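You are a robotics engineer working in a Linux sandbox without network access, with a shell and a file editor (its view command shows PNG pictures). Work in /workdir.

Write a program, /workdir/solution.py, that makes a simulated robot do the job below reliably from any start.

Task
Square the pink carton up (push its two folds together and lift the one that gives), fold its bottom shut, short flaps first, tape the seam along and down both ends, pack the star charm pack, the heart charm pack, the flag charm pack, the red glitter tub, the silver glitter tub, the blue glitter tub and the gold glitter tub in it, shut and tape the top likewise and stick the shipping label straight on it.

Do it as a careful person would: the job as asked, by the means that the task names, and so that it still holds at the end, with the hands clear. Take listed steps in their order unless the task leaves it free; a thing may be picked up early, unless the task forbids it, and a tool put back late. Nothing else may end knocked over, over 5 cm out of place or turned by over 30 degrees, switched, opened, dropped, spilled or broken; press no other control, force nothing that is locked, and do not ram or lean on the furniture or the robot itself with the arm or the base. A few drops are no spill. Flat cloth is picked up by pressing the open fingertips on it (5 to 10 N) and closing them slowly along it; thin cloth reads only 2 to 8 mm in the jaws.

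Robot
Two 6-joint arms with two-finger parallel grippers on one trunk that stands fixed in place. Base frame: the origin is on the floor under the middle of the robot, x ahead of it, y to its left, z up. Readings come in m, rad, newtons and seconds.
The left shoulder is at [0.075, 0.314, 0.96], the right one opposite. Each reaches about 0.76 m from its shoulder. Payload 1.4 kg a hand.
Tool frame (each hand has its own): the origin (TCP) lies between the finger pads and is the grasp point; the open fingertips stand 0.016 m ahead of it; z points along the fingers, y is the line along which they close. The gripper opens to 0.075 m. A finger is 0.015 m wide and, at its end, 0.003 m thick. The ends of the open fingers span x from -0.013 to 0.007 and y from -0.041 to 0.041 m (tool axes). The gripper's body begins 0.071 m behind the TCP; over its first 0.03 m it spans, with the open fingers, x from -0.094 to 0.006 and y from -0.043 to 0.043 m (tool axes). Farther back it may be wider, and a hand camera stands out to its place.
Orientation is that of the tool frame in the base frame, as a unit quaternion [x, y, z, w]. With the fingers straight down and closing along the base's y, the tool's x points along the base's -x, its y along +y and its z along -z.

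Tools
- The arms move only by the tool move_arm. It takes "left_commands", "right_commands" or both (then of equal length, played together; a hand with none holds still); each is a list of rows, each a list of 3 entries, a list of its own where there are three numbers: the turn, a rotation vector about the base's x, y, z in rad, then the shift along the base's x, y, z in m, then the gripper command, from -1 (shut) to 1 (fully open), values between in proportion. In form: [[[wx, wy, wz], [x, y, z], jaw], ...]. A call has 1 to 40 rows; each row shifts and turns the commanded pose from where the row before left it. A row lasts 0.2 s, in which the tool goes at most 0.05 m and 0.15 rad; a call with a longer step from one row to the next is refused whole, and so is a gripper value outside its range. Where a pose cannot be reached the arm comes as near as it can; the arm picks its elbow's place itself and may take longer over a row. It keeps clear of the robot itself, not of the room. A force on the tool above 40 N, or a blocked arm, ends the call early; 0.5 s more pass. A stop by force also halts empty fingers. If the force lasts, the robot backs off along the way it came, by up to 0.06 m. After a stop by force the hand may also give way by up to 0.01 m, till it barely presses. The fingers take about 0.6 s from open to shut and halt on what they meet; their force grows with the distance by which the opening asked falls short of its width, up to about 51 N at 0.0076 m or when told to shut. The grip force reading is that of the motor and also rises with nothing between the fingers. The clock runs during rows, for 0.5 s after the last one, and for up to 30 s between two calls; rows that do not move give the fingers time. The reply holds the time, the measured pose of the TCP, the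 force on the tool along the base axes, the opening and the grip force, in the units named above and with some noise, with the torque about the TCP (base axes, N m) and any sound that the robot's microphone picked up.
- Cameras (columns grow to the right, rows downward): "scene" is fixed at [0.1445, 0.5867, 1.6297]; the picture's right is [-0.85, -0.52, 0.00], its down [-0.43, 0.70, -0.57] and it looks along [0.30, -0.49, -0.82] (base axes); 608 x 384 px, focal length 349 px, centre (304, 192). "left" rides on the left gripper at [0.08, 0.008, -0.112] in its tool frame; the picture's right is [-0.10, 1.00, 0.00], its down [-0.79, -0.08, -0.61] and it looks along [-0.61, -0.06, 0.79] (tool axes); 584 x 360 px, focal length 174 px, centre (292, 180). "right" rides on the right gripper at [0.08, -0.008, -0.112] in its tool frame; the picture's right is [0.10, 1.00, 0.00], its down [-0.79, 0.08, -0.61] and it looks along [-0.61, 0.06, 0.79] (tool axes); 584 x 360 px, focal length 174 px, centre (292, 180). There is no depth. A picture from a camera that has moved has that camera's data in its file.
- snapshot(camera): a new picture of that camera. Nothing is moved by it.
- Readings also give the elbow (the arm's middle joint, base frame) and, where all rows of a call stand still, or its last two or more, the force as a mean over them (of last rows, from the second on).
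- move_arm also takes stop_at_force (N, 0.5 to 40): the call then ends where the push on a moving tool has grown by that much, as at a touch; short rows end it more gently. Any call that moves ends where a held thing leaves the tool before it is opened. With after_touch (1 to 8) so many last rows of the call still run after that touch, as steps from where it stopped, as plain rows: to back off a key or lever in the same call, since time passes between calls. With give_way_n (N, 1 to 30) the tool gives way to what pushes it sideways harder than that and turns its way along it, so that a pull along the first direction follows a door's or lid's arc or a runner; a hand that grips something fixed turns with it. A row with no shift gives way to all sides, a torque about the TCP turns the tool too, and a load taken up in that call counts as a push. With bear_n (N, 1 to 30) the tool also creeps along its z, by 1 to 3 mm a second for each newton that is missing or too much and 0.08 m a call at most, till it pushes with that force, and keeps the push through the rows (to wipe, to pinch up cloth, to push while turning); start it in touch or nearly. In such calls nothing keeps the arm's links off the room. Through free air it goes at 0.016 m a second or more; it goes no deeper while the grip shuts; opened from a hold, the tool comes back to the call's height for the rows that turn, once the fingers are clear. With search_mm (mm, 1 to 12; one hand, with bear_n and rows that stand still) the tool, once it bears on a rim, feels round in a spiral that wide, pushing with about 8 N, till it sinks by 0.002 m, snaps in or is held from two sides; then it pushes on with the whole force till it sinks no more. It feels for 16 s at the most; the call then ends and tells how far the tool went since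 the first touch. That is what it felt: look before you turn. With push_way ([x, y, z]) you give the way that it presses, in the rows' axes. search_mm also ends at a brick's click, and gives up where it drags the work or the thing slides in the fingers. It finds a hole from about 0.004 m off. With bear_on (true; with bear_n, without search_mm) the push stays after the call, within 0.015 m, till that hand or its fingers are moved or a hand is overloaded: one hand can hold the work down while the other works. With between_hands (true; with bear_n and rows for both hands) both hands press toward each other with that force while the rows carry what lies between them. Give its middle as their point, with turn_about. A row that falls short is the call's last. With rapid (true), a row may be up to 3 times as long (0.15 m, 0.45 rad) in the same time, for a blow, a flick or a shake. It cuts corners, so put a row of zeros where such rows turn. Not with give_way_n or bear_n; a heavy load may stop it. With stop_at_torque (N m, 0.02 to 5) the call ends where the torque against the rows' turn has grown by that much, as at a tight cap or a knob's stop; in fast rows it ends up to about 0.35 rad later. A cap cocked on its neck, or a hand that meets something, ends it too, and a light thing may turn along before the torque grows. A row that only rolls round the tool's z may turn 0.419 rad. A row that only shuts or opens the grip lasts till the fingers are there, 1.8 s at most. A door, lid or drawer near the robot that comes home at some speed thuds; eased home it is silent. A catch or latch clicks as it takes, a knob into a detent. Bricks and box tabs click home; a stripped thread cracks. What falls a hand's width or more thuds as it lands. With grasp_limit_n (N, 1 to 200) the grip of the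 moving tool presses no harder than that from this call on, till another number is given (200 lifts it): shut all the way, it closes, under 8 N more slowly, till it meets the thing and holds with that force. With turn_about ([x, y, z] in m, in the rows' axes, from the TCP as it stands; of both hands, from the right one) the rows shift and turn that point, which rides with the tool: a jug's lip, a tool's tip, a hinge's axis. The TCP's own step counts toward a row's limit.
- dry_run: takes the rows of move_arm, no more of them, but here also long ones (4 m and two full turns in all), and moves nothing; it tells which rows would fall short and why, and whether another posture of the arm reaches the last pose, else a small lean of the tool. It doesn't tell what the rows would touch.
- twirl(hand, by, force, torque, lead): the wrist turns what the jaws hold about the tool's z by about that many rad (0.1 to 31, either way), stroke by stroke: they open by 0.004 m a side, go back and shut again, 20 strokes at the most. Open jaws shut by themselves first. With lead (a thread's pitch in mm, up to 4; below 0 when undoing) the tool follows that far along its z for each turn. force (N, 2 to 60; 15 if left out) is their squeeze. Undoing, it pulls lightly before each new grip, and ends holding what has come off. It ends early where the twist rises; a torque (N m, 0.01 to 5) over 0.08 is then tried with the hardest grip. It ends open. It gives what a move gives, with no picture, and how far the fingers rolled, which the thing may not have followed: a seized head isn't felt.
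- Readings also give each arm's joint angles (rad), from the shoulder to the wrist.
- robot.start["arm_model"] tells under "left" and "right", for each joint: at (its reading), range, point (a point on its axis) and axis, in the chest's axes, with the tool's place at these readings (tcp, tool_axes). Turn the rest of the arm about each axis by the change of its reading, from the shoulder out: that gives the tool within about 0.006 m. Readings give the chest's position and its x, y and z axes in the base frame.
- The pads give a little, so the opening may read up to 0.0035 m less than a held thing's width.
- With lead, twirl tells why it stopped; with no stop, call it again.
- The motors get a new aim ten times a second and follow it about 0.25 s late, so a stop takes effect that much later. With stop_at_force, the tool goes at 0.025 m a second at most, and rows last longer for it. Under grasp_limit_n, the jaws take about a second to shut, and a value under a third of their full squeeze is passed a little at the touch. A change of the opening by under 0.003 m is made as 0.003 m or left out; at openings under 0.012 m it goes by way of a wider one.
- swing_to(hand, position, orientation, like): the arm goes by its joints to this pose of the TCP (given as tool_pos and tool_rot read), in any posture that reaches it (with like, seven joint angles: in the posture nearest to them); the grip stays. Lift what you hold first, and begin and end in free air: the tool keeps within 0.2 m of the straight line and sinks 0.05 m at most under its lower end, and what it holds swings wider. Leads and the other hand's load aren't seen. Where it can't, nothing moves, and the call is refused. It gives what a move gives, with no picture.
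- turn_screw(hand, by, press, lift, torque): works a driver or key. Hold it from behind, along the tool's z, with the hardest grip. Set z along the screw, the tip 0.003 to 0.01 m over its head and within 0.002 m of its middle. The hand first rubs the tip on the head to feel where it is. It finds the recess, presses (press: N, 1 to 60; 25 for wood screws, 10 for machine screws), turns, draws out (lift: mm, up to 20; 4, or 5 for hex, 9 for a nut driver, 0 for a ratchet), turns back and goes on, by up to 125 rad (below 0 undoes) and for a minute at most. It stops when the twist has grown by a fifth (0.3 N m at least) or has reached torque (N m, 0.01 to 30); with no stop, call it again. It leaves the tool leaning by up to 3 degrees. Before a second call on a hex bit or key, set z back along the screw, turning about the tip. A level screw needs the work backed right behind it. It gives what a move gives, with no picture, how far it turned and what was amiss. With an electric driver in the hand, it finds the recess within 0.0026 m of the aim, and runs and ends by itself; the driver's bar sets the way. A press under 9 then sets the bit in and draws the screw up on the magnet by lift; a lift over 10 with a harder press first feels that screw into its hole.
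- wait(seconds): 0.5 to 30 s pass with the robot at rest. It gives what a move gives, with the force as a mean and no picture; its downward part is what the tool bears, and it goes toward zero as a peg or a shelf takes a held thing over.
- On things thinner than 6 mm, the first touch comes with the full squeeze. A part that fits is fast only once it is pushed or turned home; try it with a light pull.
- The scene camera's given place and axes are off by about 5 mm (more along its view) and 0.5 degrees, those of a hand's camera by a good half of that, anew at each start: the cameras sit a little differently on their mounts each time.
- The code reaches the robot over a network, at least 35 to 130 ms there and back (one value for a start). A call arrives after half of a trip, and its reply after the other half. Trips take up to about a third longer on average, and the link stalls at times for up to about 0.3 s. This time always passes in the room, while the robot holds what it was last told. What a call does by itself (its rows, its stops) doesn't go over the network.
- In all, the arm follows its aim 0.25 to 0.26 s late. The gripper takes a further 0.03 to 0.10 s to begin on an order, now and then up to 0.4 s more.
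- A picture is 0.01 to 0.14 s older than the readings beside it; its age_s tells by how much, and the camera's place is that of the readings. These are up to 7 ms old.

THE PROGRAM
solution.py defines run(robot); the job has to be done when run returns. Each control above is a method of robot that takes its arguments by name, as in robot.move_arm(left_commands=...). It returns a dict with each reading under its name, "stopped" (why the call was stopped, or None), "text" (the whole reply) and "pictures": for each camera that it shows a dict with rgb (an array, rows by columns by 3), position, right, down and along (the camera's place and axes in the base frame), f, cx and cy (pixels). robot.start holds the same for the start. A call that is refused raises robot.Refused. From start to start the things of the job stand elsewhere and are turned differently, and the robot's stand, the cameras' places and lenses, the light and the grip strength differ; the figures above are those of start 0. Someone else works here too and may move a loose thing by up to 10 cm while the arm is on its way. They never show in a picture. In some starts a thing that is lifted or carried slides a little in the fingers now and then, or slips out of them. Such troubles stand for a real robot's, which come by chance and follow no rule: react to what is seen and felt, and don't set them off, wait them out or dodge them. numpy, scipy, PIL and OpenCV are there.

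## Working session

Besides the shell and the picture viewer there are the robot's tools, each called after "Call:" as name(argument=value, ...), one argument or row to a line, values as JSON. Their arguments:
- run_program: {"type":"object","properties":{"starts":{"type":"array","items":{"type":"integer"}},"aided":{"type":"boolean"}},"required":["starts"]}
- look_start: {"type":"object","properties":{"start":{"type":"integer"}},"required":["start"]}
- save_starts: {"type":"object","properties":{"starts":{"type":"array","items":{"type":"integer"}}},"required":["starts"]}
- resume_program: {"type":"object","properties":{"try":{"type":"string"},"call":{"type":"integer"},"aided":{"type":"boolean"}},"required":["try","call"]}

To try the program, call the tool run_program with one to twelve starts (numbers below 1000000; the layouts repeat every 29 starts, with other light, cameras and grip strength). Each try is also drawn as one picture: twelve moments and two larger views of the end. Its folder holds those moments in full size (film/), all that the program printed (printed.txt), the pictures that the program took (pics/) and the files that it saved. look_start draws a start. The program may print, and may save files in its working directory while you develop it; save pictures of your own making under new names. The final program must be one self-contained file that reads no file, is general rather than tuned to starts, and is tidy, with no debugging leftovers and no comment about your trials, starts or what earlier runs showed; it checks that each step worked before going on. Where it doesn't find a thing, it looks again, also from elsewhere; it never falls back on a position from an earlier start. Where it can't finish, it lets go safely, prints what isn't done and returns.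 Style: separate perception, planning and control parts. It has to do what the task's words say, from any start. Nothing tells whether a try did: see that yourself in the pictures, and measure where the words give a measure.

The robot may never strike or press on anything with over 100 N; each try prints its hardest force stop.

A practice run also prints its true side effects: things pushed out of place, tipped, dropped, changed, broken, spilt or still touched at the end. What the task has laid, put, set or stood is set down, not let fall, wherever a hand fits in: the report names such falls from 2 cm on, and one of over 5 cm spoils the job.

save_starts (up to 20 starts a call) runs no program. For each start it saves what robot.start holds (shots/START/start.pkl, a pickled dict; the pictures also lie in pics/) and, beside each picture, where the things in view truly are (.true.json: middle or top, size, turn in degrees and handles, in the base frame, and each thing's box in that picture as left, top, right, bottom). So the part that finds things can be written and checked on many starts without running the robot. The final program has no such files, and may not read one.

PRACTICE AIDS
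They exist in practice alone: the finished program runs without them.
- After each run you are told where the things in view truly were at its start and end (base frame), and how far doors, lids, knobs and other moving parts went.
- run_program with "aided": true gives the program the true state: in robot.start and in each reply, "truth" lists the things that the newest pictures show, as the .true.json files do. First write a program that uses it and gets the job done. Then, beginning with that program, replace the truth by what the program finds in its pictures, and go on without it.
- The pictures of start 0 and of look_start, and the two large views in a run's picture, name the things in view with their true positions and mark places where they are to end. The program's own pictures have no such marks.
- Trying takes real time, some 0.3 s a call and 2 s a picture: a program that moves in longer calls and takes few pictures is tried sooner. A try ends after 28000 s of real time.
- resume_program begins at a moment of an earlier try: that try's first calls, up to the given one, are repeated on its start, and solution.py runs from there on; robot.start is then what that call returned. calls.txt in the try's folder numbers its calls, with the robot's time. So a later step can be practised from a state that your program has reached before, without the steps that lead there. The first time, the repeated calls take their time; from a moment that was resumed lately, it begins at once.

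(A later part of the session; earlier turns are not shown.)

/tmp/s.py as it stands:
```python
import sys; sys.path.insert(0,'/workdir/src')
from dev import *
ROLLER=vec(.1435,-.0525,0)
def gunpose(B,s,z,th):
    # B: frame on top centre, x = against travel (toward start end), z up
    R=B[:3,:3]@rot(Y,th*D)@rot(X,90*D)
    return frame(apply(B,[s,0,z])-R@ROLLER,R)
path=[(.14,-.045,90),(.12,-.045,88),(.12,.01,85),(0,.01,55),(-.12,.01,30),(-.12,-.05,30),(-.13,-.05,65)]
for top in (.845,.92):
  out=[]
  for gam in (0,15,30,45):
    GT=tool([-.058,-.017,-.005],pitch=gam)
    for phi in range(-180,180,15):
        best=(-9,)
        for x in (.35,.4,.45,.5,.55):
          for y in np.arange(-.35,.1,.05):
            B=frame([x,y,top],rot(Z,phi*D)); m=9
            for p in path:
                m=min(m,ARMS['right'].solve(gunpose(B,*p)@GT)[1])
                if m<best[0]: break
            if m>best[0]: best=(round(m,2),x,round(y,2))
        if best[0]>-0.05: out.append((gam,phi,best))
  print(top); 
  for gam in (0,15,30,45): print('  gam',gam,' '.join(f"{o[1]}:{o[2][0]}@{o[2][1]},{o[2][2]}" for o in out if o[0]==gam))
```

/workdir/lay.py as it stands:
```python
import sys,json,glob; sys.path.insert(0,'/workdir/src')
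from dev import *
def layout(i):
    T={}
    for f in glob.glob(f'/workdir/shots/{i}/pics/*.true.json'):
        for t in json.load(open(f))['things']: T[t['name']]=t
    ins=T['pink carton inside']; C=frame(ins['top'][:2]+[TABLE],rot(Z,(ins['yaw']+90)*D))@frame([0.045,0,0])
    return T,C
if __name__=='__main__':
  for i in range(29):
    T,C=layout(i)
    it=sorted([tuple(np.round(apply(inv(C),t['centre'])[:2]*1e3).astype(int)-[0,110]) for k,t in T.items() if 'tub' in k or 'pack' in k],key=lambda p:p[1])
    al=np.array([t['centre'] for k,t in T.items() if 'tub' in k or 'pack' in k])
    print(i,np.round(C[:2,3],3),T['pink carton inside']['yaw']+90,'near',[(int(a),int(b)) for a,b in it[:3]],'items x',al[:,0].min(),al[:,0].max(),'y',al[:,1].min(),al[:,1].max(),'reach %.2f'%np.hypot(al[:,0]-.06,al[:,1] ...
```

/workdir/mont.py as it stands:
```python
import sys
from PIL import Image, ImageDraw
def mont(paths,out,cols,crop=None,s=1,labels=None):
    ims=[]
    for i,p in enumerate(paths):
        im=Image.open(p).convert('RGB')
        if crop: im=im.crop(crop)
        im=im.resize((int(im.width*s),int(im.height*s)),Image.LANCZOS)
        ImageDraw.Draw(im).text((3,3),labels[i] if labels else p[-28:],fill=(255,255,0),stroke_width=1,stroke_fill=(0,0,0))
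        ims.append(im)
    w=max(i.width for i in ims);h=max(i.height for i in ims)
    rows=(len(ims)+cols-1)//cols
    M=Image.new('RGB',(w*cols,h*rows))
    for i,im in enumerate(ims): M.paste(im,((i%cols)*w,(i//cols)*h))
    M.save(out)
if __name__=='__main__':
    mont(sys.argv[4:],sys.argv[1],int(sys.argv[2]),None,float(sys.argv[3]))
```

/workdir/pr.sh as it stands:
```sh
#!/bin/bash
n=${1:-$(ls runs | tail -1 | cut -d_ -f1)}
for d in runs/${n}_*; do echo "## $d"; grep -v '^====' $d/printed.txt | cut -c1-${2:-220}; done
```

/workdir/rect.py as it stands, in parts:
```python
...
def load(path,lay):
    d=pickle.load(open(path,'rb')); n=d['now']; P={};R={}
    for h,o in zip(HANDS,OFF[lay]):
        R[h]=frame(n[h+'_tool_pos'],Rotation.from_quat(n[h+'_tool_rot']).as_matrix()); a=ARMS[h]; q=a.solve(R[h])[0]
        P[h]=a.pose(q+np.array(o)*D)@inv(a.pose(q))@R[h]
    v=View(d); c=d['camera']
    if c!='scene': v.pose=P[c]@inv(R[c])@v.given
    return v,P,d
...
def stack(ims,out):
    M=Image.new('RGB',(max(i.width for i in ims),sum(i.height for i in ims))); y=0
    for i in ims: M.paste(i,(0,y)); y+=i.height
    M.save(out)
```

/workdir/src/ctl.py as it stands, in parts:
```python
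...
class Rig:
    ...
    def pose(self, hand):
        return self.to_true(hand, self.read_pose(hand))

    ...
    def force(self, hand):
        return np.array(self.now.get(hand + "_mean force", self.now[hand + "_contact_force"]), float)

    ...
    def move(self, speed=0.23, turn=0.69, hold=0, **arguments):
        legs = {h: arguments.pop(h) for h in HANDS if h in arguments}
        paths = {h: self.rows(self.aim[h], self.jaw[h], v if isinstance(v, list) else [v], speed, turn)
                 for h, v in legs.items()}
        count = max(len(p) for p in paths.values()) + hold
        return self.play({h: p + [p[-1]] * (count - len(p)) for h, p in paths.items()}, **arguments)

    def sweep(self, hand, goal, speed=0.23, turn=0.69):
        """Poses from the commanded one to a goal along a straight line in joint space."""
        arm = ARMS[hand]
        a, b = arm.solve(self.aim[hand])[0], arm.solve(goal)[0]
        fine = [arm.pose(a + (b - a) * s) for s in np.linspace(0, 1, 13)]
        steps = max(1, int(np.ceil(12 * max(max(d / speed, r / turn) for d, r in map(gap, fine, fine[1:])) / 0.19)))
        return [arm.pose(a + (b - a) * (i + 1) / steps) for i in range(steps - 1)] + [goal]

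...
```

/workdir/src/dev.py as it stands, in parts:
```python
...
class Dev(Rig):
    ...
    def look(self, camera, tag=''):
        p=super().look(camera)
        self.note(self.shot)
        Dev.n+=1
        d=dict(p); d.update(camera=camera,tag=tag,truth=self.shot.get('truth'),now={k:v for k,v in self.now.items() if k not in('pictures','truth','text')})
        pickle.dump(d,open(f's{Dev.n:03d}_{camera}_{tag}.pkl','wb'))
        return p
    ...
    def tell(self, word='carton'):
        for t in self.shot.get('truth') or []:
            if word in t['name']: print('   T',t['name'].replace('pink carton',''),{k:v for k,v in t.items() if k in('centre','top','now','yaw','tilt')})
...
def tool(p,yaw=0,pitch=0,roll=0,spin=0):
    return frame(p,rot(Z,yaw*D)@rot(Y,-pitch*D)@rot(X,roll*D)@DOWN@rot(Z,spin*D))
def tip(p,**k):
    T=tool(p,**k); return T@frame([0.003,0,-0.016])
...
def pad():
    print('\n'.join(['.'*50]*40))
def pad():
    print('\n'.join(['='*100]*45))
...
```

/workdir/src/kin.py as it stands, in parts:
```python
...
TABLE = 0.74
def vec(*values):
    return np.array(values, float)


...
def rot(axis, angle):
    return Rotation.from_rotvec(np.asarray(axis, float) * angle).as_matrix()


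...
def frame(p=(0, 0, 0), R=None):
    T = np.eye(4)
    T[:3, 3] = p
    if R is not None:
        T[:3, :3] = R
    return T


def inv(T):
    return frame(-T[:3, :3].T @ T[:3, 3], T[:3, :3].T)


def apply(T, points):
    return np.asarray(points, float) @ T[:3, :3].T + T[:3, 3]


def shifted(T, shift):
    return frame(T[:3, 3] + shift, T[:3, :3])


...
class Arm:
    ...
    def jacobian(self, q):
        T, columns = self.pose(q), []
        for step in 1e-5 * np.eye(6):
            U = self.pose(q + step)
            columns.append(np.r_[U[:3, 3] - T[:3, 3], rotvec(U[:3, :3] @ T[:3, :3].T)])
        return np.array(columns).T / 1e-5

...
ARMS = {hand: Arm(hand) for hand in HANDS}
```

```bash
cd /workdir && cat >> src/kin.py <<'E'
E
cat > vk.py <<'E'
import sys; sys.path.insert(0,'/workdir/src')
from dev import *
def solve(hand,T):
    a=ARMS[hand]; R=T[...,:3,:3]; w=T[...,:3,3]-R@a.TCP-a.base
    hd=np.arctan2(w[...,1],w[...,0]); c,s=np.cos(hd),np.sin(hd)
    N=R@a.AHEAD.T
    M0=c[...,None]*N[...,0,:]+s[...,None]*N[...,1,:]; M1=-s[...,None]*N[...,0,:]+c[...,None]*N[...,1,:]; M2=N[...,2,:]
    p=np.arctan2(-M2[...,0],M0[...,0]); yaw=np.arcsin(np.clip(M1[...,0],-1,1)); roll=np.arctan2(-M1[...,2],M1[...,1])
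    p=np.where(p<-np.pi/2,p+2*np.pi,p)
    rr=np.hypot(w[...,0],w[...,1]); r=rr-0.02-a.WRIST*np.cos(p); h=w[...,2]+a.WRIST*np.sin(p)
    cs=(r*r+h*h-a.UPPER**2-a.FORE**2)/(2*a.UPPER*a.FORE); b=np.arccos(np.clip(cs,-1,1))
    q2=np.arctan2(r,h)-np.arctan2(a.FORE*np.sin(b),a.UPPER+a.FORE*np.cos(b)); q3=b+a.FORE_TILT
    q=np.stack([a.sign*hd,q2,q3,p-q2-q3+np.pi/2,np.pi/2-a.sign*yaw,a.sign*roll],-1)
    room=np.minimum(np.minimum((q-a.LOW).min(-1),(a.HIGH-q).min(-1)),b-0.1)
    return q,np.where(cs<1,room,-0.1-(cs-1)),rr
E
cat > /tmp/s3.py <<'E'
import sys; sys.path.insert(0,'/workdir')
from vk import *
exec(open('/tmp/s.py').read().split('path=')[0])
path=[(.135,-.04,82),(.12,.01,80),(.06,.01,75),(0,.01,60),(-.06,.01,48),(-.12,.01,38),(-.12,-.05,35),(-.13,-.05,65)]
xs=np.arange(.3,.56,.04); ys=np.arange(-.55,.2,.025); ph=np.arange(-120,91,7.5)
B=np.array([[[frame([x,y,0],rot(Z,p*D)) for p in ph] for y in ys] for x in xs])
for top in (.845,.92):
  for gam in (15,30,45):
    GT=tool([-.058,-.017,-.005],pitch=gam)
    L=np.array([gunpose(frame([0,0,top]),*p)@GT for p in path])
    q,room,rr=solve('right',B[...,None,:,:]@L); m=np.minimum(room,(rr-0.08)*4).min(-1)
    print(top,gam,end=': ')
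    for i,x in enumerate(xs):
        j,k=np.unravel_index(m[i].argmax(),m[i].shape); print(f"x{x:.2f} {m[i,j,k]:.2f} y{ys[j]:.2f} p{ph[k]:.0f}",end=' | ')
    print()
E
timeout 200 python3 /tmp/s3.py
```

```text
0.845 15: x0.30 0.07 y0.00 p30 | x0.34 0.02 y-0.02 p22 | x0.38 0.05 y-0.50 p-52 | x0.42 0.02 y-0.40 p-38 | x0.46 -0.05 y-0.25 p-15 | x0.50 -0.11 y-0.12 p-8 | x0.54 -0.15 y-0.30 p-30 | 
0.845 30: x0.30 -0.08 y0.00 p30 | x0.34 -0.04 y-0.55 p-60 | x0.38 -0.04 y-0.07 p15 | x0.42 -0.03 y-0.42 p-38 | x0.46 -0.11 y-0.25 p-15 | x0.50 -0.15 y-0.15 p-15 | x0.54 -0.14 y-0.32 p-38 | 
0.845 45: x0.30 -0.14 y0.05 p30 | x0.34 -0.14 y0.03 p22 | x0.38 -0.14 y-0.53 p-52 | x0.42 -0.09 y-0.53 p-60 | x0.46 -0.09 y-0.15 p-8 | x0.50 -0.10 y-0.22 p-22 | x0.54 -0.22 y-0.30 p-38 | 
0.92 15: x0.30 -0.03 y0.00 p22 | x0.34 -0.03 y-0.55 p-68 | x0.38 0.03 y-0.53 p-60 | x0.42 0.02 y-0.12 p0 | x0.46 0.02 y-0.22 p-15 | x0.50 -0.09 y-0.30 p-30 | x0.54 -0.21 y-0.35 p-38 | 
0.92 30: x0.30 -0.06 y0.03 p22 | x0.34 -0.03 y0.00 p15 | x0.38 -0.06 y-0.05 p8 | x0.42 -0.03 y-0.07 p0 | x0.46 -0.03 y-0.40 p-45 | x0.50 -0.12 y-0.32 p-38 | x0.54 -0.23 y-0.30 p-38 | 
0.92 45: x0.30 -0.20 y0.03 p22 | x0.34 -0.21 y0.00 p15 | x0.38 -0.21 y-0.07 p8 | x0.42 -0.21 y-0.17 p-8 | x0.46 -0.20 y-0.30 p-30 | x0.50 -0.24 y-0.30 p-38 | x0.54 -0.35 y-0.32 p-45 | 
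```

```bash
cd /workdir && cat >> src/dev.py <<'E'
ROLLER=vec(.1435,-.0525,0)
def gunpose(B,s,z,th):
    R=B[:3,:3]@rot(Y,th*D)@rot(X,90*D)
    return frame(apply(B,[s,0,z])-R@ROLLER,R)
def extra(g):
    ex={k:v for k,v in g.now.items() if not k.startswith(('left_','right_','chest','time','text','truth','pictures','stopped','left joints','right joints'))}
    if ex: print('    ',str(ex)[:200])
def take_gun(g,gam=15,at=-0.058):
    t=g.truth.get('blue tape gun') or dict(centre=[0.544,-0.526,0.769],yaw=10)
    G=frame(t['centre'],rot(Z,t['yaw']*D)); GT=tool([at,-.017,-.008],pitch=gam); T=G@GT
    g.move(right=[(shifted(T,[0,0,0.07]),1)]); g.move(right=T,speed=0.1,hold=1); g.move(right=-1,hold=4)
    GT=inv(G)@g.pose('right'); GT[1,3]=-0.017
    g.move(right=shifted(T,[0,0,0.14]),speed=0.15)
    return GT
def gun_cmd(W,GT,F=(0,0,0)):
    a=ARMS['right']; T=W@GT; q=a.solve(T)[0]; com=apply(W,[0.03,0,0]); r=apply(W,ROLLER)
    w=np.r_[3.6*Z+F,np.cross(com-T[:3,3],3.6*Z)+np.cross(r-T[:3,3],F)]
    return a.pose(q+a.jacobian(q).T@w/a.STIFFNESS)
E
cat > solution.py <<'E'
import sys; sys.path.insert(0,'/workdir/src')
from dev import *
def run(robot):
    g=Dev(robot)
    g.move(right=tool([0.38,-0.42,0.95],pitch=15),left=(tool([0.45,0.0,0.88],yaw=-60,pitch=45),-1))
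    g.look('right')
    GT=take_gun(g)
    B=frame([0.5,-0.16,TABLE+0.011])
    def go(s,z,th,F=0,look=True,sweep=False,speed=0.06):
        T=gun_cmd(gunpose(B,s,z+0.01,th),GT,-F*Z)
        g.move(right=g.sweep('right',T) if sweep else T,speed=speed if not sweep else 0.23,turn=0.4 if not sweep else 0.69,hold=1)
        W=inv(B)@g.pose('right')@inv(GT); r=apply(W,ROLLER)-[0,0,0.01]
        print(f"[{g.now['time']:.1f}]",(s,z,th,F),'roller',np.round(r*1e3),'th %.0f'%(np.arctan2(-W[2,0],W[0,0])/D),'F',np.round(g.force('right')),g.st()[:32],[t['name'] for t in g.now.get('truth') or [] if 'tape' in t['name']]); extra(g)
        if look: g.look('left')
    go(0.04,0.06,50,sweep=True,look=False)
    L=tip([0.50,-0.06,TABLE-0.005],yaw=-70,pitch=45)
    g.move(left=[shifted(L,[0,0,0.03]),L],speed=0.1)
    go(0.04,0.02,50)
    go(0.04,0.0,50,4,look=False)
    go(0.0,0.0,50,4)
    go(-0.04,0.0,50,4)
    go(-0.06,0.03,50)
    go(-0.07,0.03,85)
    go(-0.07,0.03,115)
    go(-0.07,0.05,130)
    go(-0.07,0.10,110)
    g.look('scene'); g.tell('tape')
    pad()
E
timeout 60 python3 fake.py 10
```

```text
10 time 33 3 warnings
   UNREACHABLE right [ 0.5274 -0.1521  0.9752] [-0.0533  1.0723  0.9418  1.6169  0.2319  1.4413] -0.0809401697872 [28.8] (-0.07, 0.03, 1
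   UNREACHABLE right [ 0.5483 -0.1515  0.962 ] [-0.0501  1.3572  0.4508  1.984   0.2409  1.4717] -0.4480206803184 [30.4] (-0.07, 0.05, 1
   UNREACHABLE right [ 0.5424 -0.1501  0.9579] [-0.0479  1.391   0.4217  2.1198  0.2489  1.497 ] -0.5837502275568 [33.0] (-0.07, 0.1, 11
```

```bash
cd /workdir && sed -i 's/go(-0.07,0.03,115)/go(-0.13,0.01,115)/; s/go(-0.07,0.05,130)/go(-0.17,0.02,125)/; s/go(-0.07,0.10,110)/go(-0.14,0.10,90)/' solution.py && timeout 60 python3 fake.py 10
```

```text
10 time 33 2 warnings
   UNREACHABLE right [ 0.486  -0.152   0.9416] [-0.0584  0.9867  1.2757  1.5466  0.2461  1.4478] -0.0106357111664 [29.8] (-0.17, 0.02, 1
   UNREACHABLE right [ 0.4719 -0.152   0.9423] [-0.0604  0.9518  1.3549  1.574   0.2527  1.4528] -0.0379529712281 [33.4] (-0.14, 0.1, 90
```

Call:
run_program(
  starts=[39],
  aided=true,
)

```text
start 39: the program ran to its end; ended at 35 s after 26 calls; force stops 0; side effects: parcel left is still touched; parcel gun is still touched; picture: runs/013_start39/film.png
truly, at the start (base frame, m): star charm pack middle [0.608, 0.064, 0.753], turned 97.0 degrees; pink carton inside top [0.48, -0.135, 0.818], turned -90.0 degrees; heart charm pack middle [0.48, 0.141, 0.753], turned 152.0 degrees; flag charm pack middle [0.499, 0.049, 0.753], turned 60.0 degrees; red glitter tub middle [0.576, 0.169, 0.758], turned -143.0 degrees; silver glitter tub middle [0.391, 0.151, 0.758], turned -126.0 degrees; blue glitter tub middle [0.662, 0.222, 0.758], turned -32.0 degrees; gold glitter tub middle [0.388, 0.042, 0.758], turned 94.0 degrees; shipping label middle [0.673, 0.12, 0.815], turned -90.0 degrees; pink carton left bottom flap middle [0.44, -0.1, 0.748], turned to 0.0 degrees (shut 90.0, open 0.0); pink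 carton front bottom flap middle [0.436, -0.135, 0.742], turned to 0.0 degrees (shut 90.0, open 0.0); pink carton left wall middle [0.525, -0.1, 0.748], turned to 2.0 degrees (shut 90.0, open 0.0); pink carton back bottom flap middle [0.436, -0.285, 0.751], turned to 0.0 degrees (shut 90.0, open 0.0); pink carton right bottom flap middle [0.44, -0.32, 0.744], turned to -0.0 degrees (shut 90.0, open 0.0); pink carton back wall middle [0.525, -0.285, 0.751], turned to 178.0 degrees (shut 90.0, open 0.0); pink carton left top flap middle [0.61, -0.1, 0.748], turned to 0.0 degrees (shut 90.0, open 0.0)
truly, at the end (base frame, m): star charm pack middle [0.608, 0.064, 0.753], turned 97.0 degrees; pink carton inside top [0.489, -0.146, 0.818], turned -90.0 degrees; flag charm pack middle [0.499, 0.049, 0.753], turned 60.0 degrees; gold glitter tub middle [0.388, 0.042, 0.758], turned 94.0 degrees; shipping label middle [0.673, 0.12, 0.815], turned -90.0 degrees; pink carton left wall middle [0.533, -0.111, 0.748], turned to 2.0 degrees (shut 90.0, open 0.0); pink carton left bottom flap middle [0.448, -0.11, 0.748], turned to 0.3 degrees (shut 90.0, open 0.0); blue tape gun middle [0.411, -0.159, 0.995], turned -115.0 degrees; pink carton front bottom flap middle [0.444, -0.145, 0.742], turned to 0.0 degrees (shut 90.0, open 0.0); pink carton left top flap middle [0.618, -0.111, 0.748], turned to 0.0 degrees (shut 90.0, open 0.0); pink carton front top flap middle [0.622, -0.146, 0.742], turned to 0.0 degrees (shut 90.0, open 0.0); pink carton back wall middle [0.533, -0.296, 0.751], turned to 178.0 degrees (shut 90.0, open 0.0); pink carton back bottom flap middle [0.444, -0.295, 0.751], turned to 0.0 degrees (shut 90.0, open 0.0); pink carton back top flap middle [0.622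, -0.296, 0.751], turned to 0.0 degrees (shut 90.0, open 0.0); label feeder middle [0.711, 0.12, 0.777], turned -90.0 degrees; pink carton right wall middle [0.533, -0.331, 0.744], turned to 2.0 degrees (shut 90.0, open 0.0)
truly, parts that move: pink carton left bottom flap turns from 90 (shut) to 0 (open) degrees: 0 at the start, 0 to 0.3 on the way, 0.3 at the end; pink carton front bottom flap turns from 90 (shut) to 0 (open) degrees: 0 at the start, 0 to 0.1 on the way, 0 at the end; pink carton left wall turns from 90 (shut) to 0 (open) degrees: 2 at the start, 2 to 2 on the way, 2 at the end; pink carton back bottom flap turns from 90 (shut) to 0 (open) degrees: 0 at the start, 0 to 0 on the way, 0 at the end; pink carton right bottom flap turns from 90 (shut) to 0 (open) degrees: -0 at the start, -0 to -0 on the way, -0 at the end; pink carton back wall turns from 90 (shut) to 0 (open) degrees: 178 at the start, 178 to 178 on the way, 178 at the end; pink carton left top flap turns from 90 (shut) to 0 (open) degrees: 0 at the start, 0 to 0 on the way, 0 at the end; pink carton front top flap turns from 90 (shut) to 0 (open) degrees: 0 at the start, 0 to 0 on the way, 0 at the end
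                                                                                                                                                                                                                                                                                                                                                                                                                                                                                                                                                                                                                                                                                                                                                                                                                                                                                                                                                                                                                                                                                                                                                                                                                                                                                                                                                                                                                                                                                                                                                                                                                                                                                                                                                                                                                                                                                                                                                                                                                                                                                                                                                                                                                                                                                                                                                                                                                                                                                                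                                                                                                  .
```

```bash
cd /workdir && ./pr.sh 013 230 | grep -v '^ *\.*$'; python3 mont.py v/a.png 3 1 $(ls runs/013_start39/pics/*.png | tail -9)
```

```text
## runs/013_start39
[13.7] (0.04, 0.06, 50, 0) roller [35. -5. 53.] th 51 F [ 5. -3. -6.] bbf=0 fbf=0 ftf=0 lbf=0 ltf=0 lw ['blue tape gun']
[17.7] (0.04, 0.02, 50, 0) roller [35. -6. 16.] th 52 F [-0. -0. -2.] bw=178 fbf=0 ftf=0 lbf=0 ltf=0 l ['blue tape gun']
[19.2] (0.04, 0.0, 50, 4) roller [41.  1.  1.] th 50 F [-1. -1.  4.] C[0.533, -0.146, 0.742] y-90.0 t ['blue tape gun']
[20.9] (0.0, 0.0, 50, 4) roller [7. 1. 2.] th 49 F [ 3. -1. -1.] C[0.533, -0.146, 0.742] y-90.0 t ['blue tape gun']
[22.6] (-0.04, 0.0, 50, 4) roller [-35.   1.   1.] th 49 F [ 2. -1. -3.] C[0.533, -0.146, 0.742] y-90.0 t ['blue tape gun']
[24.2] (-0.06, 0.03, 50, 0) roller [-60.  -3.  26.] th 51 F [ 3. -1. -6.] C[0.533, -0.146, 0.742] y-90.0 t ['blue tape gun']
[27.1] (-0.07, 0.03, 85, 0) roller [-68.   1.  32.] th 85 F [-5.  2. -4.] bw=178 fbf=0 ftf=0 lbf=0 ltf=0 l ['blue tape gun']
[29.5] (-0.13, 0.01, 115, 0) roller [-126.    0.    9.] th 114 F [-6.  2. -3.] bw=178 fbf=0 ftf=0 lbf=0 ltf=0 l ['blue tape gun']
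UNREACHABLE right [ 0.4871 -0.1526  0.9436] [-0.0596  0.9895  1.2646  1.5631  0.2443  1.4449] -0.027095677468911283
[31.0] (-0.17, 0.02, 125, 0) roller [-166.    2.   16.] th 124 F [-0. -1. -1.] bbf=0 fbf=0 ftf=0 lbf=0 ltf=0 lw ['blue tape gun']
UNREACHABLE right [ 0.4731 -0.1526  0.9441] [-0.0616  0.9546  1.3441  1.5898  0.2509  1.4503] -0.053825901004719734
[34.7] (-0.14, 0.1, 90, 0) roller [-143.   -4.   95.] th 91 F [ 4. -2. -6.] bw=178 fbf=0 ftf=0 lbf=0 ltf=0 l ['blue tape gun']
   T blue tape gun {'centre': [0.411, -0.159, 0.995], 'yaw': -115.0, 'tilt': 89}
```

View /workdir/v/a.png

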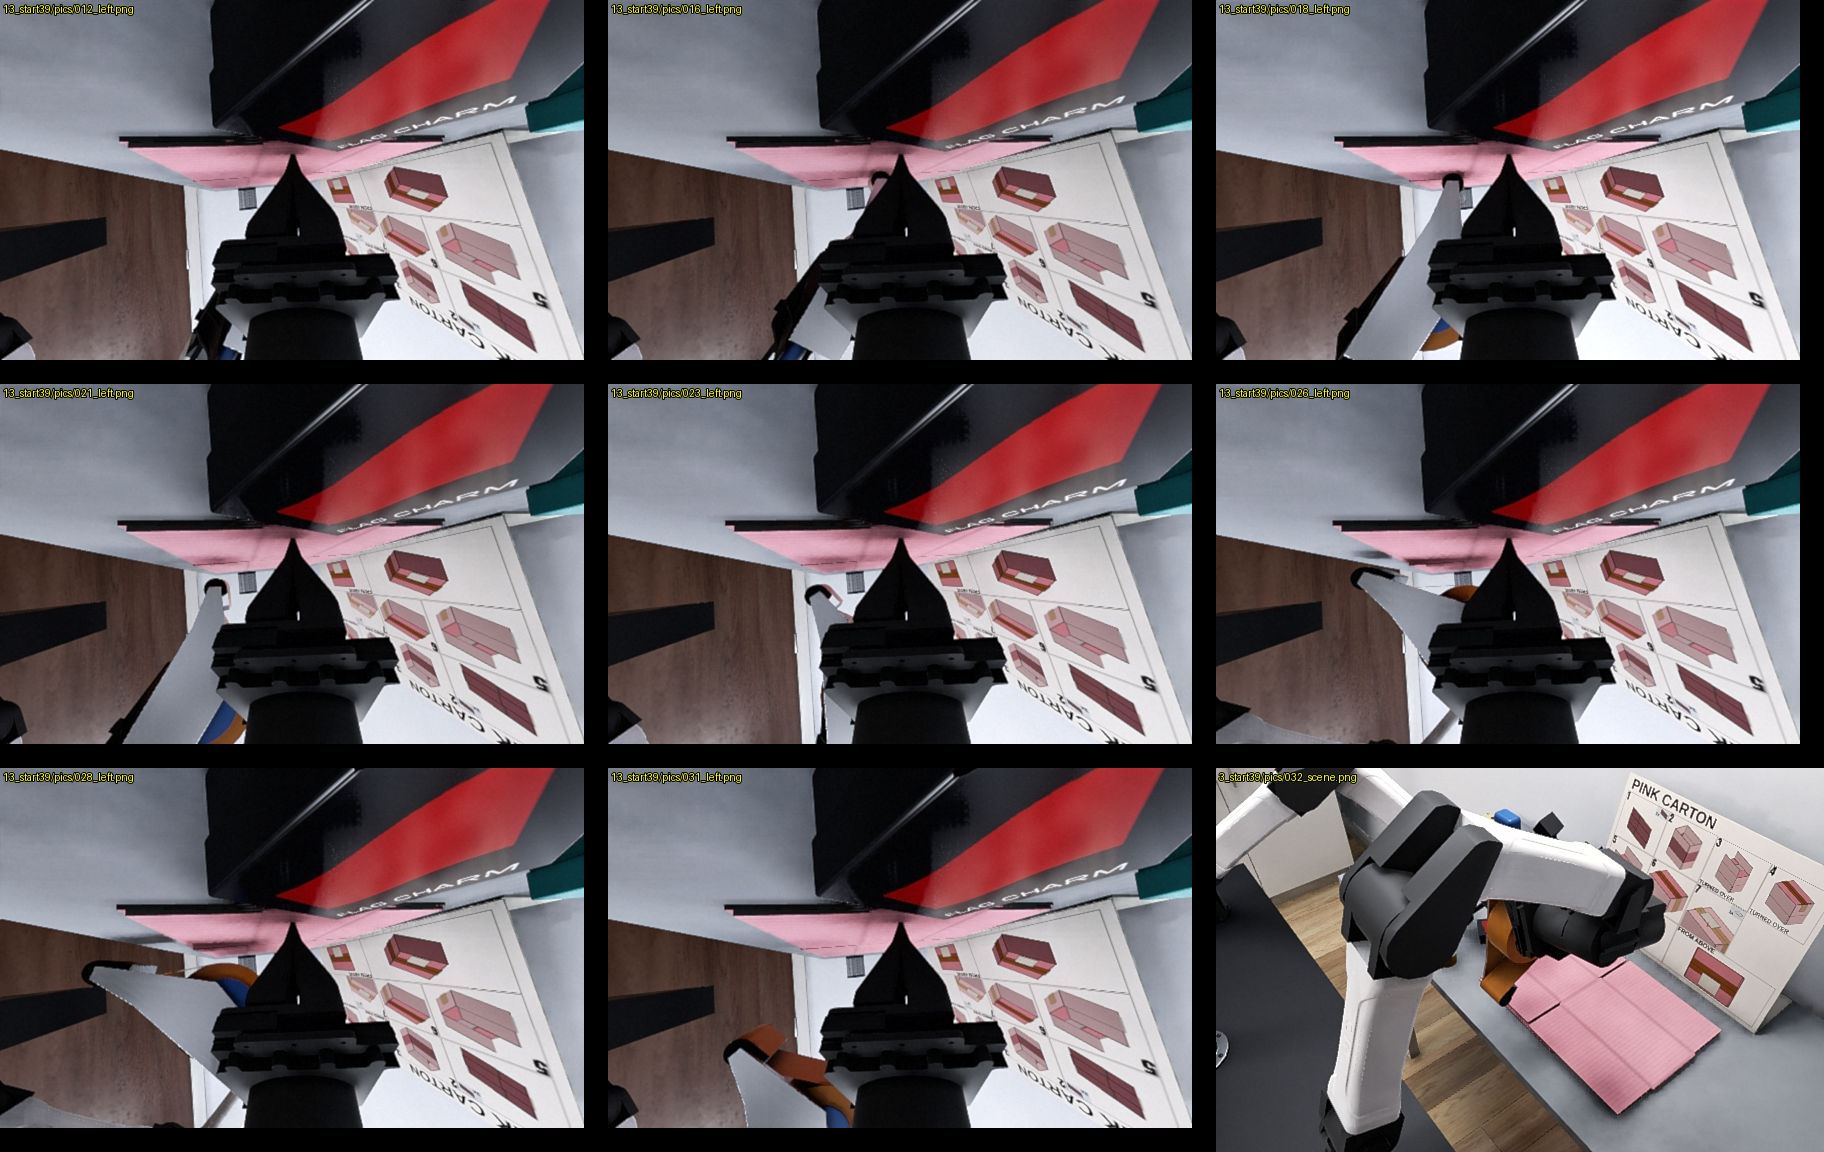

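```bash
cd /workdir && python3 - <<'E'
s=open('solution.py').read()
a=s.index("    go(0.04,0.06,50,sweep")
s=s[:a]+'''    B[1,3]=-0.10; B[2,3]-=0.002
    go(0.05,0.06,30,sweep=True,look=False)
    L=tip([0.60,-0.035,TABLE-0.005],yaw=-30,pitch=30)
    g.move(left=[shifted(L,[0,0,0.05]),shifted(L,[0,0,0.02]),L],speed=0.15)
    go(0.05,0.0,30,4,look=False)
    go(0.05,0.0,30,12,look=False)
    go(-0.01,0.0,30,12,speed=0.03)
    go(-0.07,0.0,30,12,speed=0.03)
    go(-0.07,0.04,30)
    go(-0.07,0.04,70)
    B[1,3]=-0.25
    go(0.04,0.03,80,look=False)
    go(0.04,0.0,80,12,look=False)
    go(-0.05,0.0,80,12,speed=0.03)
    go(-0.07,0.04,80)
    g.look('scene'); g.tell('tape')
    pad()
'''
open('solution.py','w').write(s)
E
timeout 60 python3 fake.py 10
```

```text
10 time 42 5 warnings
   UNREACHABLE left [ 0.5908 -0.0297  0.7974] [0.5662 1.4249 0.2402 0.9061 1.5978 0.0223] -0.18536288672298898 [17.4] (0.05, 0.0, 30,
   UNREACHABLE right [ 0.5029 -0.2071  1.0021] [-0.1791  0.927   1.0989  1.5457  0.236   0.934 ] -0.0096760717336 [34.0] (0.04, 0.03, 80
   UNREACHABLE right [ 0.5338 -0.2405  0.9888] [-0.2354  1.365   0.3072  2.0725  0.2906  0.7912] -0.5364536435392 [35.8] (0.04, 0.0, 80,
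   UNREACHABLE right [ 0.5255 -0.2425  0.9431] [-0.2379  1.3098  0.5427  1.868   0.381   0.7773] -0.3319713516792 [39.6] (-0.05, 0.0, 80
   UNREACHABLE right [ 0.4424 -0.2431  0.9566] [-0.2889  0.8715  1.3801  1.5804  0.3888  0.6594] -0.0443728714378 [41.6] (-0.07, 0.04, 8
```

Call:
run_program(
  starts=[39],
  aided=true,
)

```text
start 39: the program ran to its end; ended at 39 s after 25 calls; force stops 0; side effects: parcel gun is still touched; picture: runs/014_start39/film.png
truly, at the start (base frame, m): star charm pack middle [0.608, 0.064, 0.753], turned 97.0 degrees; pink carton inside top [0.48, -0.135, 0.818], turned -90.0 degrees; heart charm pack middle [0.48, 0.141, 0.753], turned 152.0 degrees; flag charm pack middle [0.499, 0.049, 0.753], turned 60.0 degrees; red glitter tub middle [0.576, 0.169, 0.758], turned -143.0 degrees; silver glitter tub middle [0.391, 0.151, 0.758], turned -126.0 degrees; blue glitter tub middle [0.662, 0.222, 0.758], turned -32.0 degrees; gold glitter tub middle [0.388, 0.042, 0.758], turned 94.0 degrees; shipping label middle [0.673, 0.12, 0.815], turned -90.0 degrees; pink carton left bottom flap middle [0.44, -0.1, 0.748], turned to 0.0 degrees (shut 90.0, open 0.0); pink carton front bottom flap middle [0.436, -0.135, 0.742], turned to 0.0 degrees (shut 90.0, open 0.0); pink carton left wall middle [0.525, -0.1, 0.748], turned to 2.0 degrees (shut 90.0, open 0.0); pink carton back bottom flap middle [0.436, -0.285, 0.751], turned to 0.0 degrees (shut 90.0, open 0.0); pink carton right bottom flap middle [0.44, -0.32, 0.744], turned to -0.0 degrees (shut 90.0, open 0.0); pink carton back wall middle [0.525, -0.285, 0.751], turned to 178.0 degrees (shut 90.0, open 0.0); pink carton left top flap middle [0.61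, -0.1, 0.748], turned to 0.0 degrees (shut 90.0, open 0.0)
truly, at the end (base frame, m): pink carton middle [0.525, -0.135, 0.742], turned -90.0 degrees; star charm pack middle [0.608, 0.064, 0.753], turned 97.0 degrees; pink carton inside top [0.48, -0.135, 0.818], turned -90.0 degrees; heart charm pack middle [0.48, 0.141, 0.753], turned 152.0 degrees; flag charm pack middle [0.499, 0.049, 0.753], turned 60.0 degrees; red glitter tub middle [0.576, 0.169, 0.758], turned -143.0 degrees; silver glitter tub middle [0.391, 0.151, 0.758], turned -126.0 degrees; blue glitter tub middle [0.662, 0.222, 0.758], turned -32.0 degrees; gold glitter tub middle [0.388, 0.042, 0.758], turned 94.0 degrees; shipping label middle [0.673, 0.12, 0.815], turned -90.0 degrees; blue tape gun middle [0.492, -0.232, 0.921], turned -3.0 degrees; pink carton left top flap middle [0.61, -0.1, 0.748], turned to 0.0 degrees (shut 90.0, open 0.0); pink carton left wall middle [0.525, -0.1, 0.748], turned to 2.0 degrees (shut 90.0, open 0.0); pink carton front top flap middle [0.614, -0.135, 0.742], turned to 0.0 degrees (shut 90.0, open 0.0); pink carton left bottom flap middle [0.44, -0.1, 0.748], turned to 0.4 degrees (shut 90.0, open 0.0); pink carton front bottom flap middle [0.436, -0.135, 0.742], turned to 0.0 degrees (shut 90.0, open 0.0)
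truly, parts that move: pink carton left bottom flap turns from 90 (shut) to 0 (open) degrees: 0 at the start, 0 to 0.4 on the way, 0.4 at the end; pink carton front bottom flap turns from 90 (shut) to 0 (open) degrees: 0 at the start, 0 to 0 on the way, 0 at the end; pink carton left wall turns from 90 (shut) to 0 (open) degrees: 2 at the start, 2 to 2 on the way, 2 at the end; pink carton back bottom flap turns from 90 (shut) to 0 (open) degrees: 0 at the start, 0 to 0 on the way, 0 at the end; pink carton right bottom flap turns from 90 (shut) to 0 (open) degrees: -0 at the start, -0 to -0 on the way, -0 at the end; pink carton back wall turns from 90 (shut) to 0 (open) degrees: 178 at the start, 178 to 178 on the way, 178 at the end; pink carton left top flap turns from 90 (shut) to 0 (open) degrees: 0 at the start, 0 to 0 on the way, 0 at the end; pink carton front top flap turns from 90 (shut) to 0 (open) degrees: 0 at the start, 0 to 0 on the way, 0 at the end
                                                                                                                                                                                                                                                                                                                                                                                                                                                                                                                                                                                                                                                                                                                                                                                                                                                                                                                                                                                                                                                                                                                                                                                                                                                                                                                                                                                                                                                                          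                                                                                                                                                                                                                                                                                                                                                                                                                                                                                                                                                                                                                                                                                                                                                                                                                                                                                                                                                                                                                                                                                                                        .
```

```bash
cd /workdir && ./pr.sh 014 130 | grep -v '^ *\.*$'; python3 mont.py v/a.png 3 0.9 $(ls runs/014_start39/pics/*.png | tail -6)
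```

```text
## runs/014_start39
[13.8] (0.05, 0.06, 30, 0) roller [47. -4. 54.] th 31 F [ 1.  1. -3.] bbf=0 fbf=0 ftf=0 lbf=0 ltf=0 lw ['blue tape gun']
UNREACHABLE left [ 0.5908 -0.0297  0.7974] [0.5662 1.4249 0.2402 0.9061 1.5978 0.0223] -0.18536288672298987
STOP None [('left hand out of reach, approached as far as the arm can', 'row 6 (row 6: the arm is stretched; short by 0.008 m and 
[17.6] (0.05, 0.0, 30, 4) roller [50.  0.  1.] th 30 F [-2. -0.  0.] fbf=0 ftf=0 lbf=0 ltf=0 lw=2 ['blue tape gun']
[19.0] (0.05, 0.0, 30, 12) roller [47. -1. -7.] th 31 F [-2. -1.  9.] fbf=0 ftf=0 lbf=0 ltf=0 lw=2 ['blue tape gun']
[21.8] (-0.01, 0.0, 30, 12) roller [-11.  -3.  -7.] th 31 F [1. 1. 1.] fbf=0 ftf=0 lbf=0 ltf=0 lw=2 ['blue tape gun']
[24.8] (-0.07, 0.0, 30, 12) roller [-79.  -4. -21.] th 33 F [10. -6. 18.] C[0.525, -0.135, 0.742] y-90.0 t ['blue tape gun']
[26.9] (-0.07, 0.04, 30, 0) roller [-71.  -0.  36.] th 31 F [-1.  0. -7.] C[0.525, -0.135, 0.742] y-90.0 t ['blue tape gun']
[30.2] (-0.07, 0.04, 70, 0) roller [-67.  -1.  37.] th 70 F [-4.  1. -4.] C[0.525, -0.135, 0.742] y-90.0 t ['blue tape gun']
UNREACHABLE right [ 0.5013 -0.2077  1.0045] [-0.1808  0.9275  1.0931  1.5728  0.2363  0.917 ] -0.03681243880260632
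STOP None [('right hand out of reach, approached as far as the arm can', 'row 15 (row 15: joint 4 at its end (1 is at the shoulder
[33.9] (0.04, 0.03, 80, 0) roller [ 8. 32. 29.] th 78 F [-6.  4. -3.] C[0.525, -0.135, 0.742] y-90.0 t ['blue tape gun']
     {'right hand out of reach, approached as far as the arm can': 'row 15 (row 15: joint 4 at its end (1 is at the shoulder); sho
UNREACHABLE right [ 0.5048 -0.2133  0.9864] [-0.1905  0.9759  1.0377  1.5838  0.3     0.9217] -0.04781570990976114
STOP None [('right hand out of reach, approached as far as the arm can', 'row 2 (row 2: joint 4 at its end (1 is at the shoulder);
[34.9] (0.04, 0.0, 80, 12) roller [11. 27. 22.] th 78 F [-7.  3. -4.] C[0.525, -0.135, 0.742] y-90.0 t ['blue tape gun']
     {'right hand out of reach, approached as far as the arm can': 'row 2 (row 2: joint 4 at its end (1 is at the shoulder); short
UNREACHABLE right [ 0.4952 -0.2162  0.982 ] [-0.2015  0.9366  1.1323  1.543   0.3013  0.908 ] -0.006979682584797642
STOP None [('right hand out of reach, approached as far as the arm can', 'row 7 (row 7: joint 4 at its end (1 is at the shoulder);
[36.9] (-0.05, 0.0, 80, 12) roller [-14.  16.   6.] th 78 F [ 6. -4. -3.] C[0.525, -0.135, 0.742] y-90.0 t ['blue tape gun']
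     {'right hand out of reach, approached as far as the arm can': 'row 7 (row 7: joint 4 at its end (1 is at the shoulder); short
UNREACHABLE right [ 0.4719 -0.2265  0.9789] [-0.2369  0.8814  1.2745  1.5602  0.3054  0.8135] -0.02417899539246804
STOP None [('right hand out of reach, approached as far as the arm can', 'row 3 (row 3: joint 4 at its end (1 is at the shoulder);
[38.2] (-0.07, 0.04, 80, 0) roller [-30.  10.  14.] th 78 F [ 7. -4. -7.] C[0.525, -0.135, 0.742] y-90.0 t ['blue tape gun']
     {'right hand out of reach, approached as far as the arm can': 'row 3 (row 3: joint 4 at its end (1 is at the shoulder); short
   T blue tape gun {'centre': [0.493, -0.232, 0.921], 'yaw': -3.0, 'tilt': 89}
```

View /workdir/v/a.png

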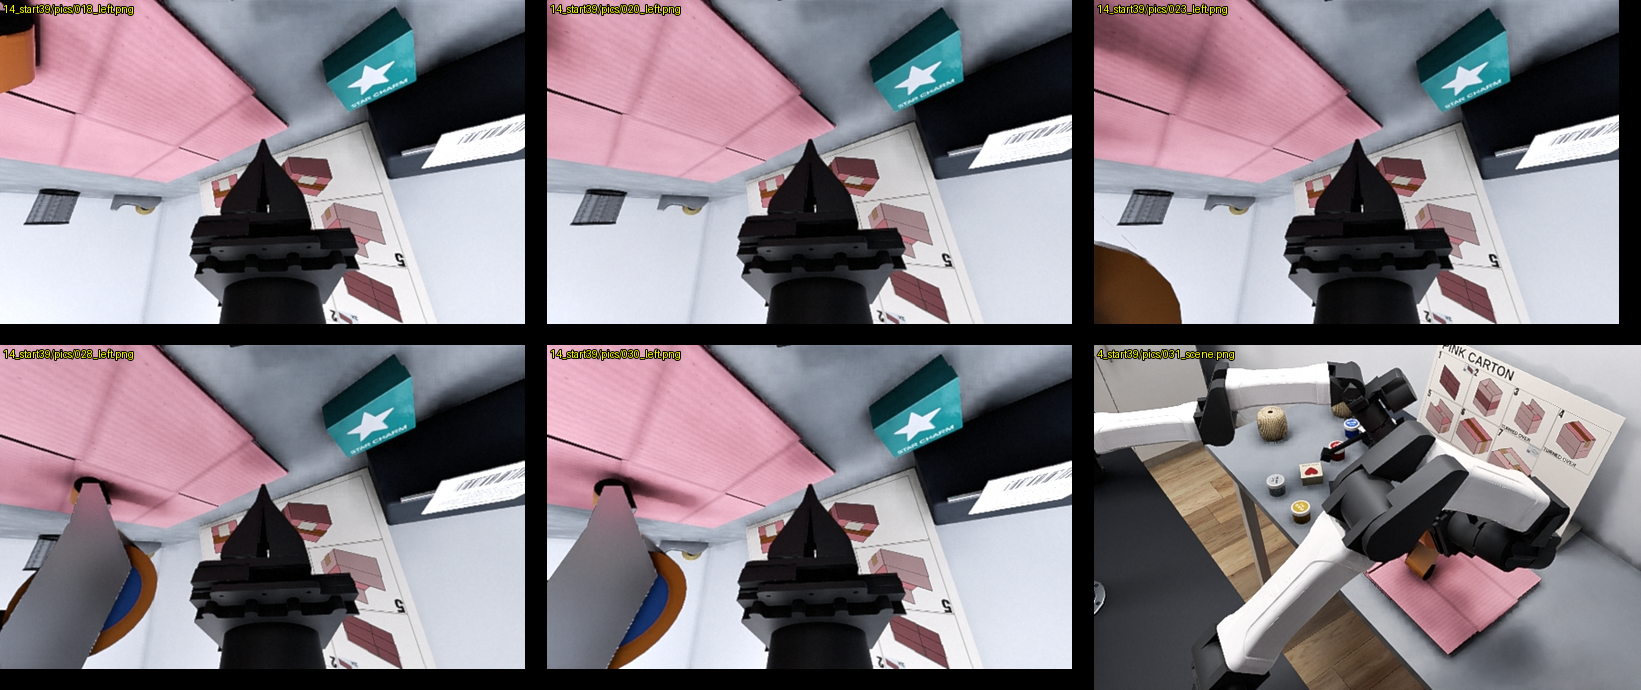

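```bash
cd /workdir
cat > /tmp/k.py <<'E'
import sys,glob; sys.path.insert(0,'/workdir/src')
from dev import *
for h,runs in (('right',['011_start10']),('left',['012_start39','013_start39','014_start39'])):
    E=[];M=[]
    for run in runs:
        prev=None
        for r in pickle.load(open(f'runs/{run}/trace.pkl','rb')):
            d=r[h]; a=ARMS[h]; qs=a.solve(d['sent'])[0]
            if prev is not None and r['ok'] and abs(qs-prev).max()>0.02 and d['T'][2,3]>0.78: E.append(d['q']-qs); M.append(qs-prev)
            prev=qs
    for e,m in zip(E,M): print(h[0],np.round(e*1e3).astype(int),np.round(m,2))
E
python3 /tmp/k.py
```

```text
r [  3  -2 -11  38 -14   1] [ 0.1  -0.24  0.81 -0.57  0.05  0.1 ]
r [ -3 -16  30   5 -27 -15] [ 0.15 -0.42  0.92 -0.09  0.3   0.09]
r [ -5 -11  17  17 -12  -5] [-0.2   0.03 -0.26  0.24 -0.05 -0.19]
l [ -2 -14  23   0   3   6] [ 0.29  0.64 -0.65 -0.42 -0.03 -0.4 ]
l [-1 -1  5 15 13 10] [-0.16 -0.35  0.92 -1.01 -0.44 -0.3 ]
l [-12   9  -9 -22 -20 -30] [-0.25 -0.66  0.27  0.92  0.54  0.56]
l [-1  0 -6 23  8  5] [ 0.3   0.61 -0.36 -0.83 -0.67 -0.6 ]
l [ -5  -9   1  34  19 -22] [-0.04  0.22 -0.07 -0.31 -0.17  0.04]
```

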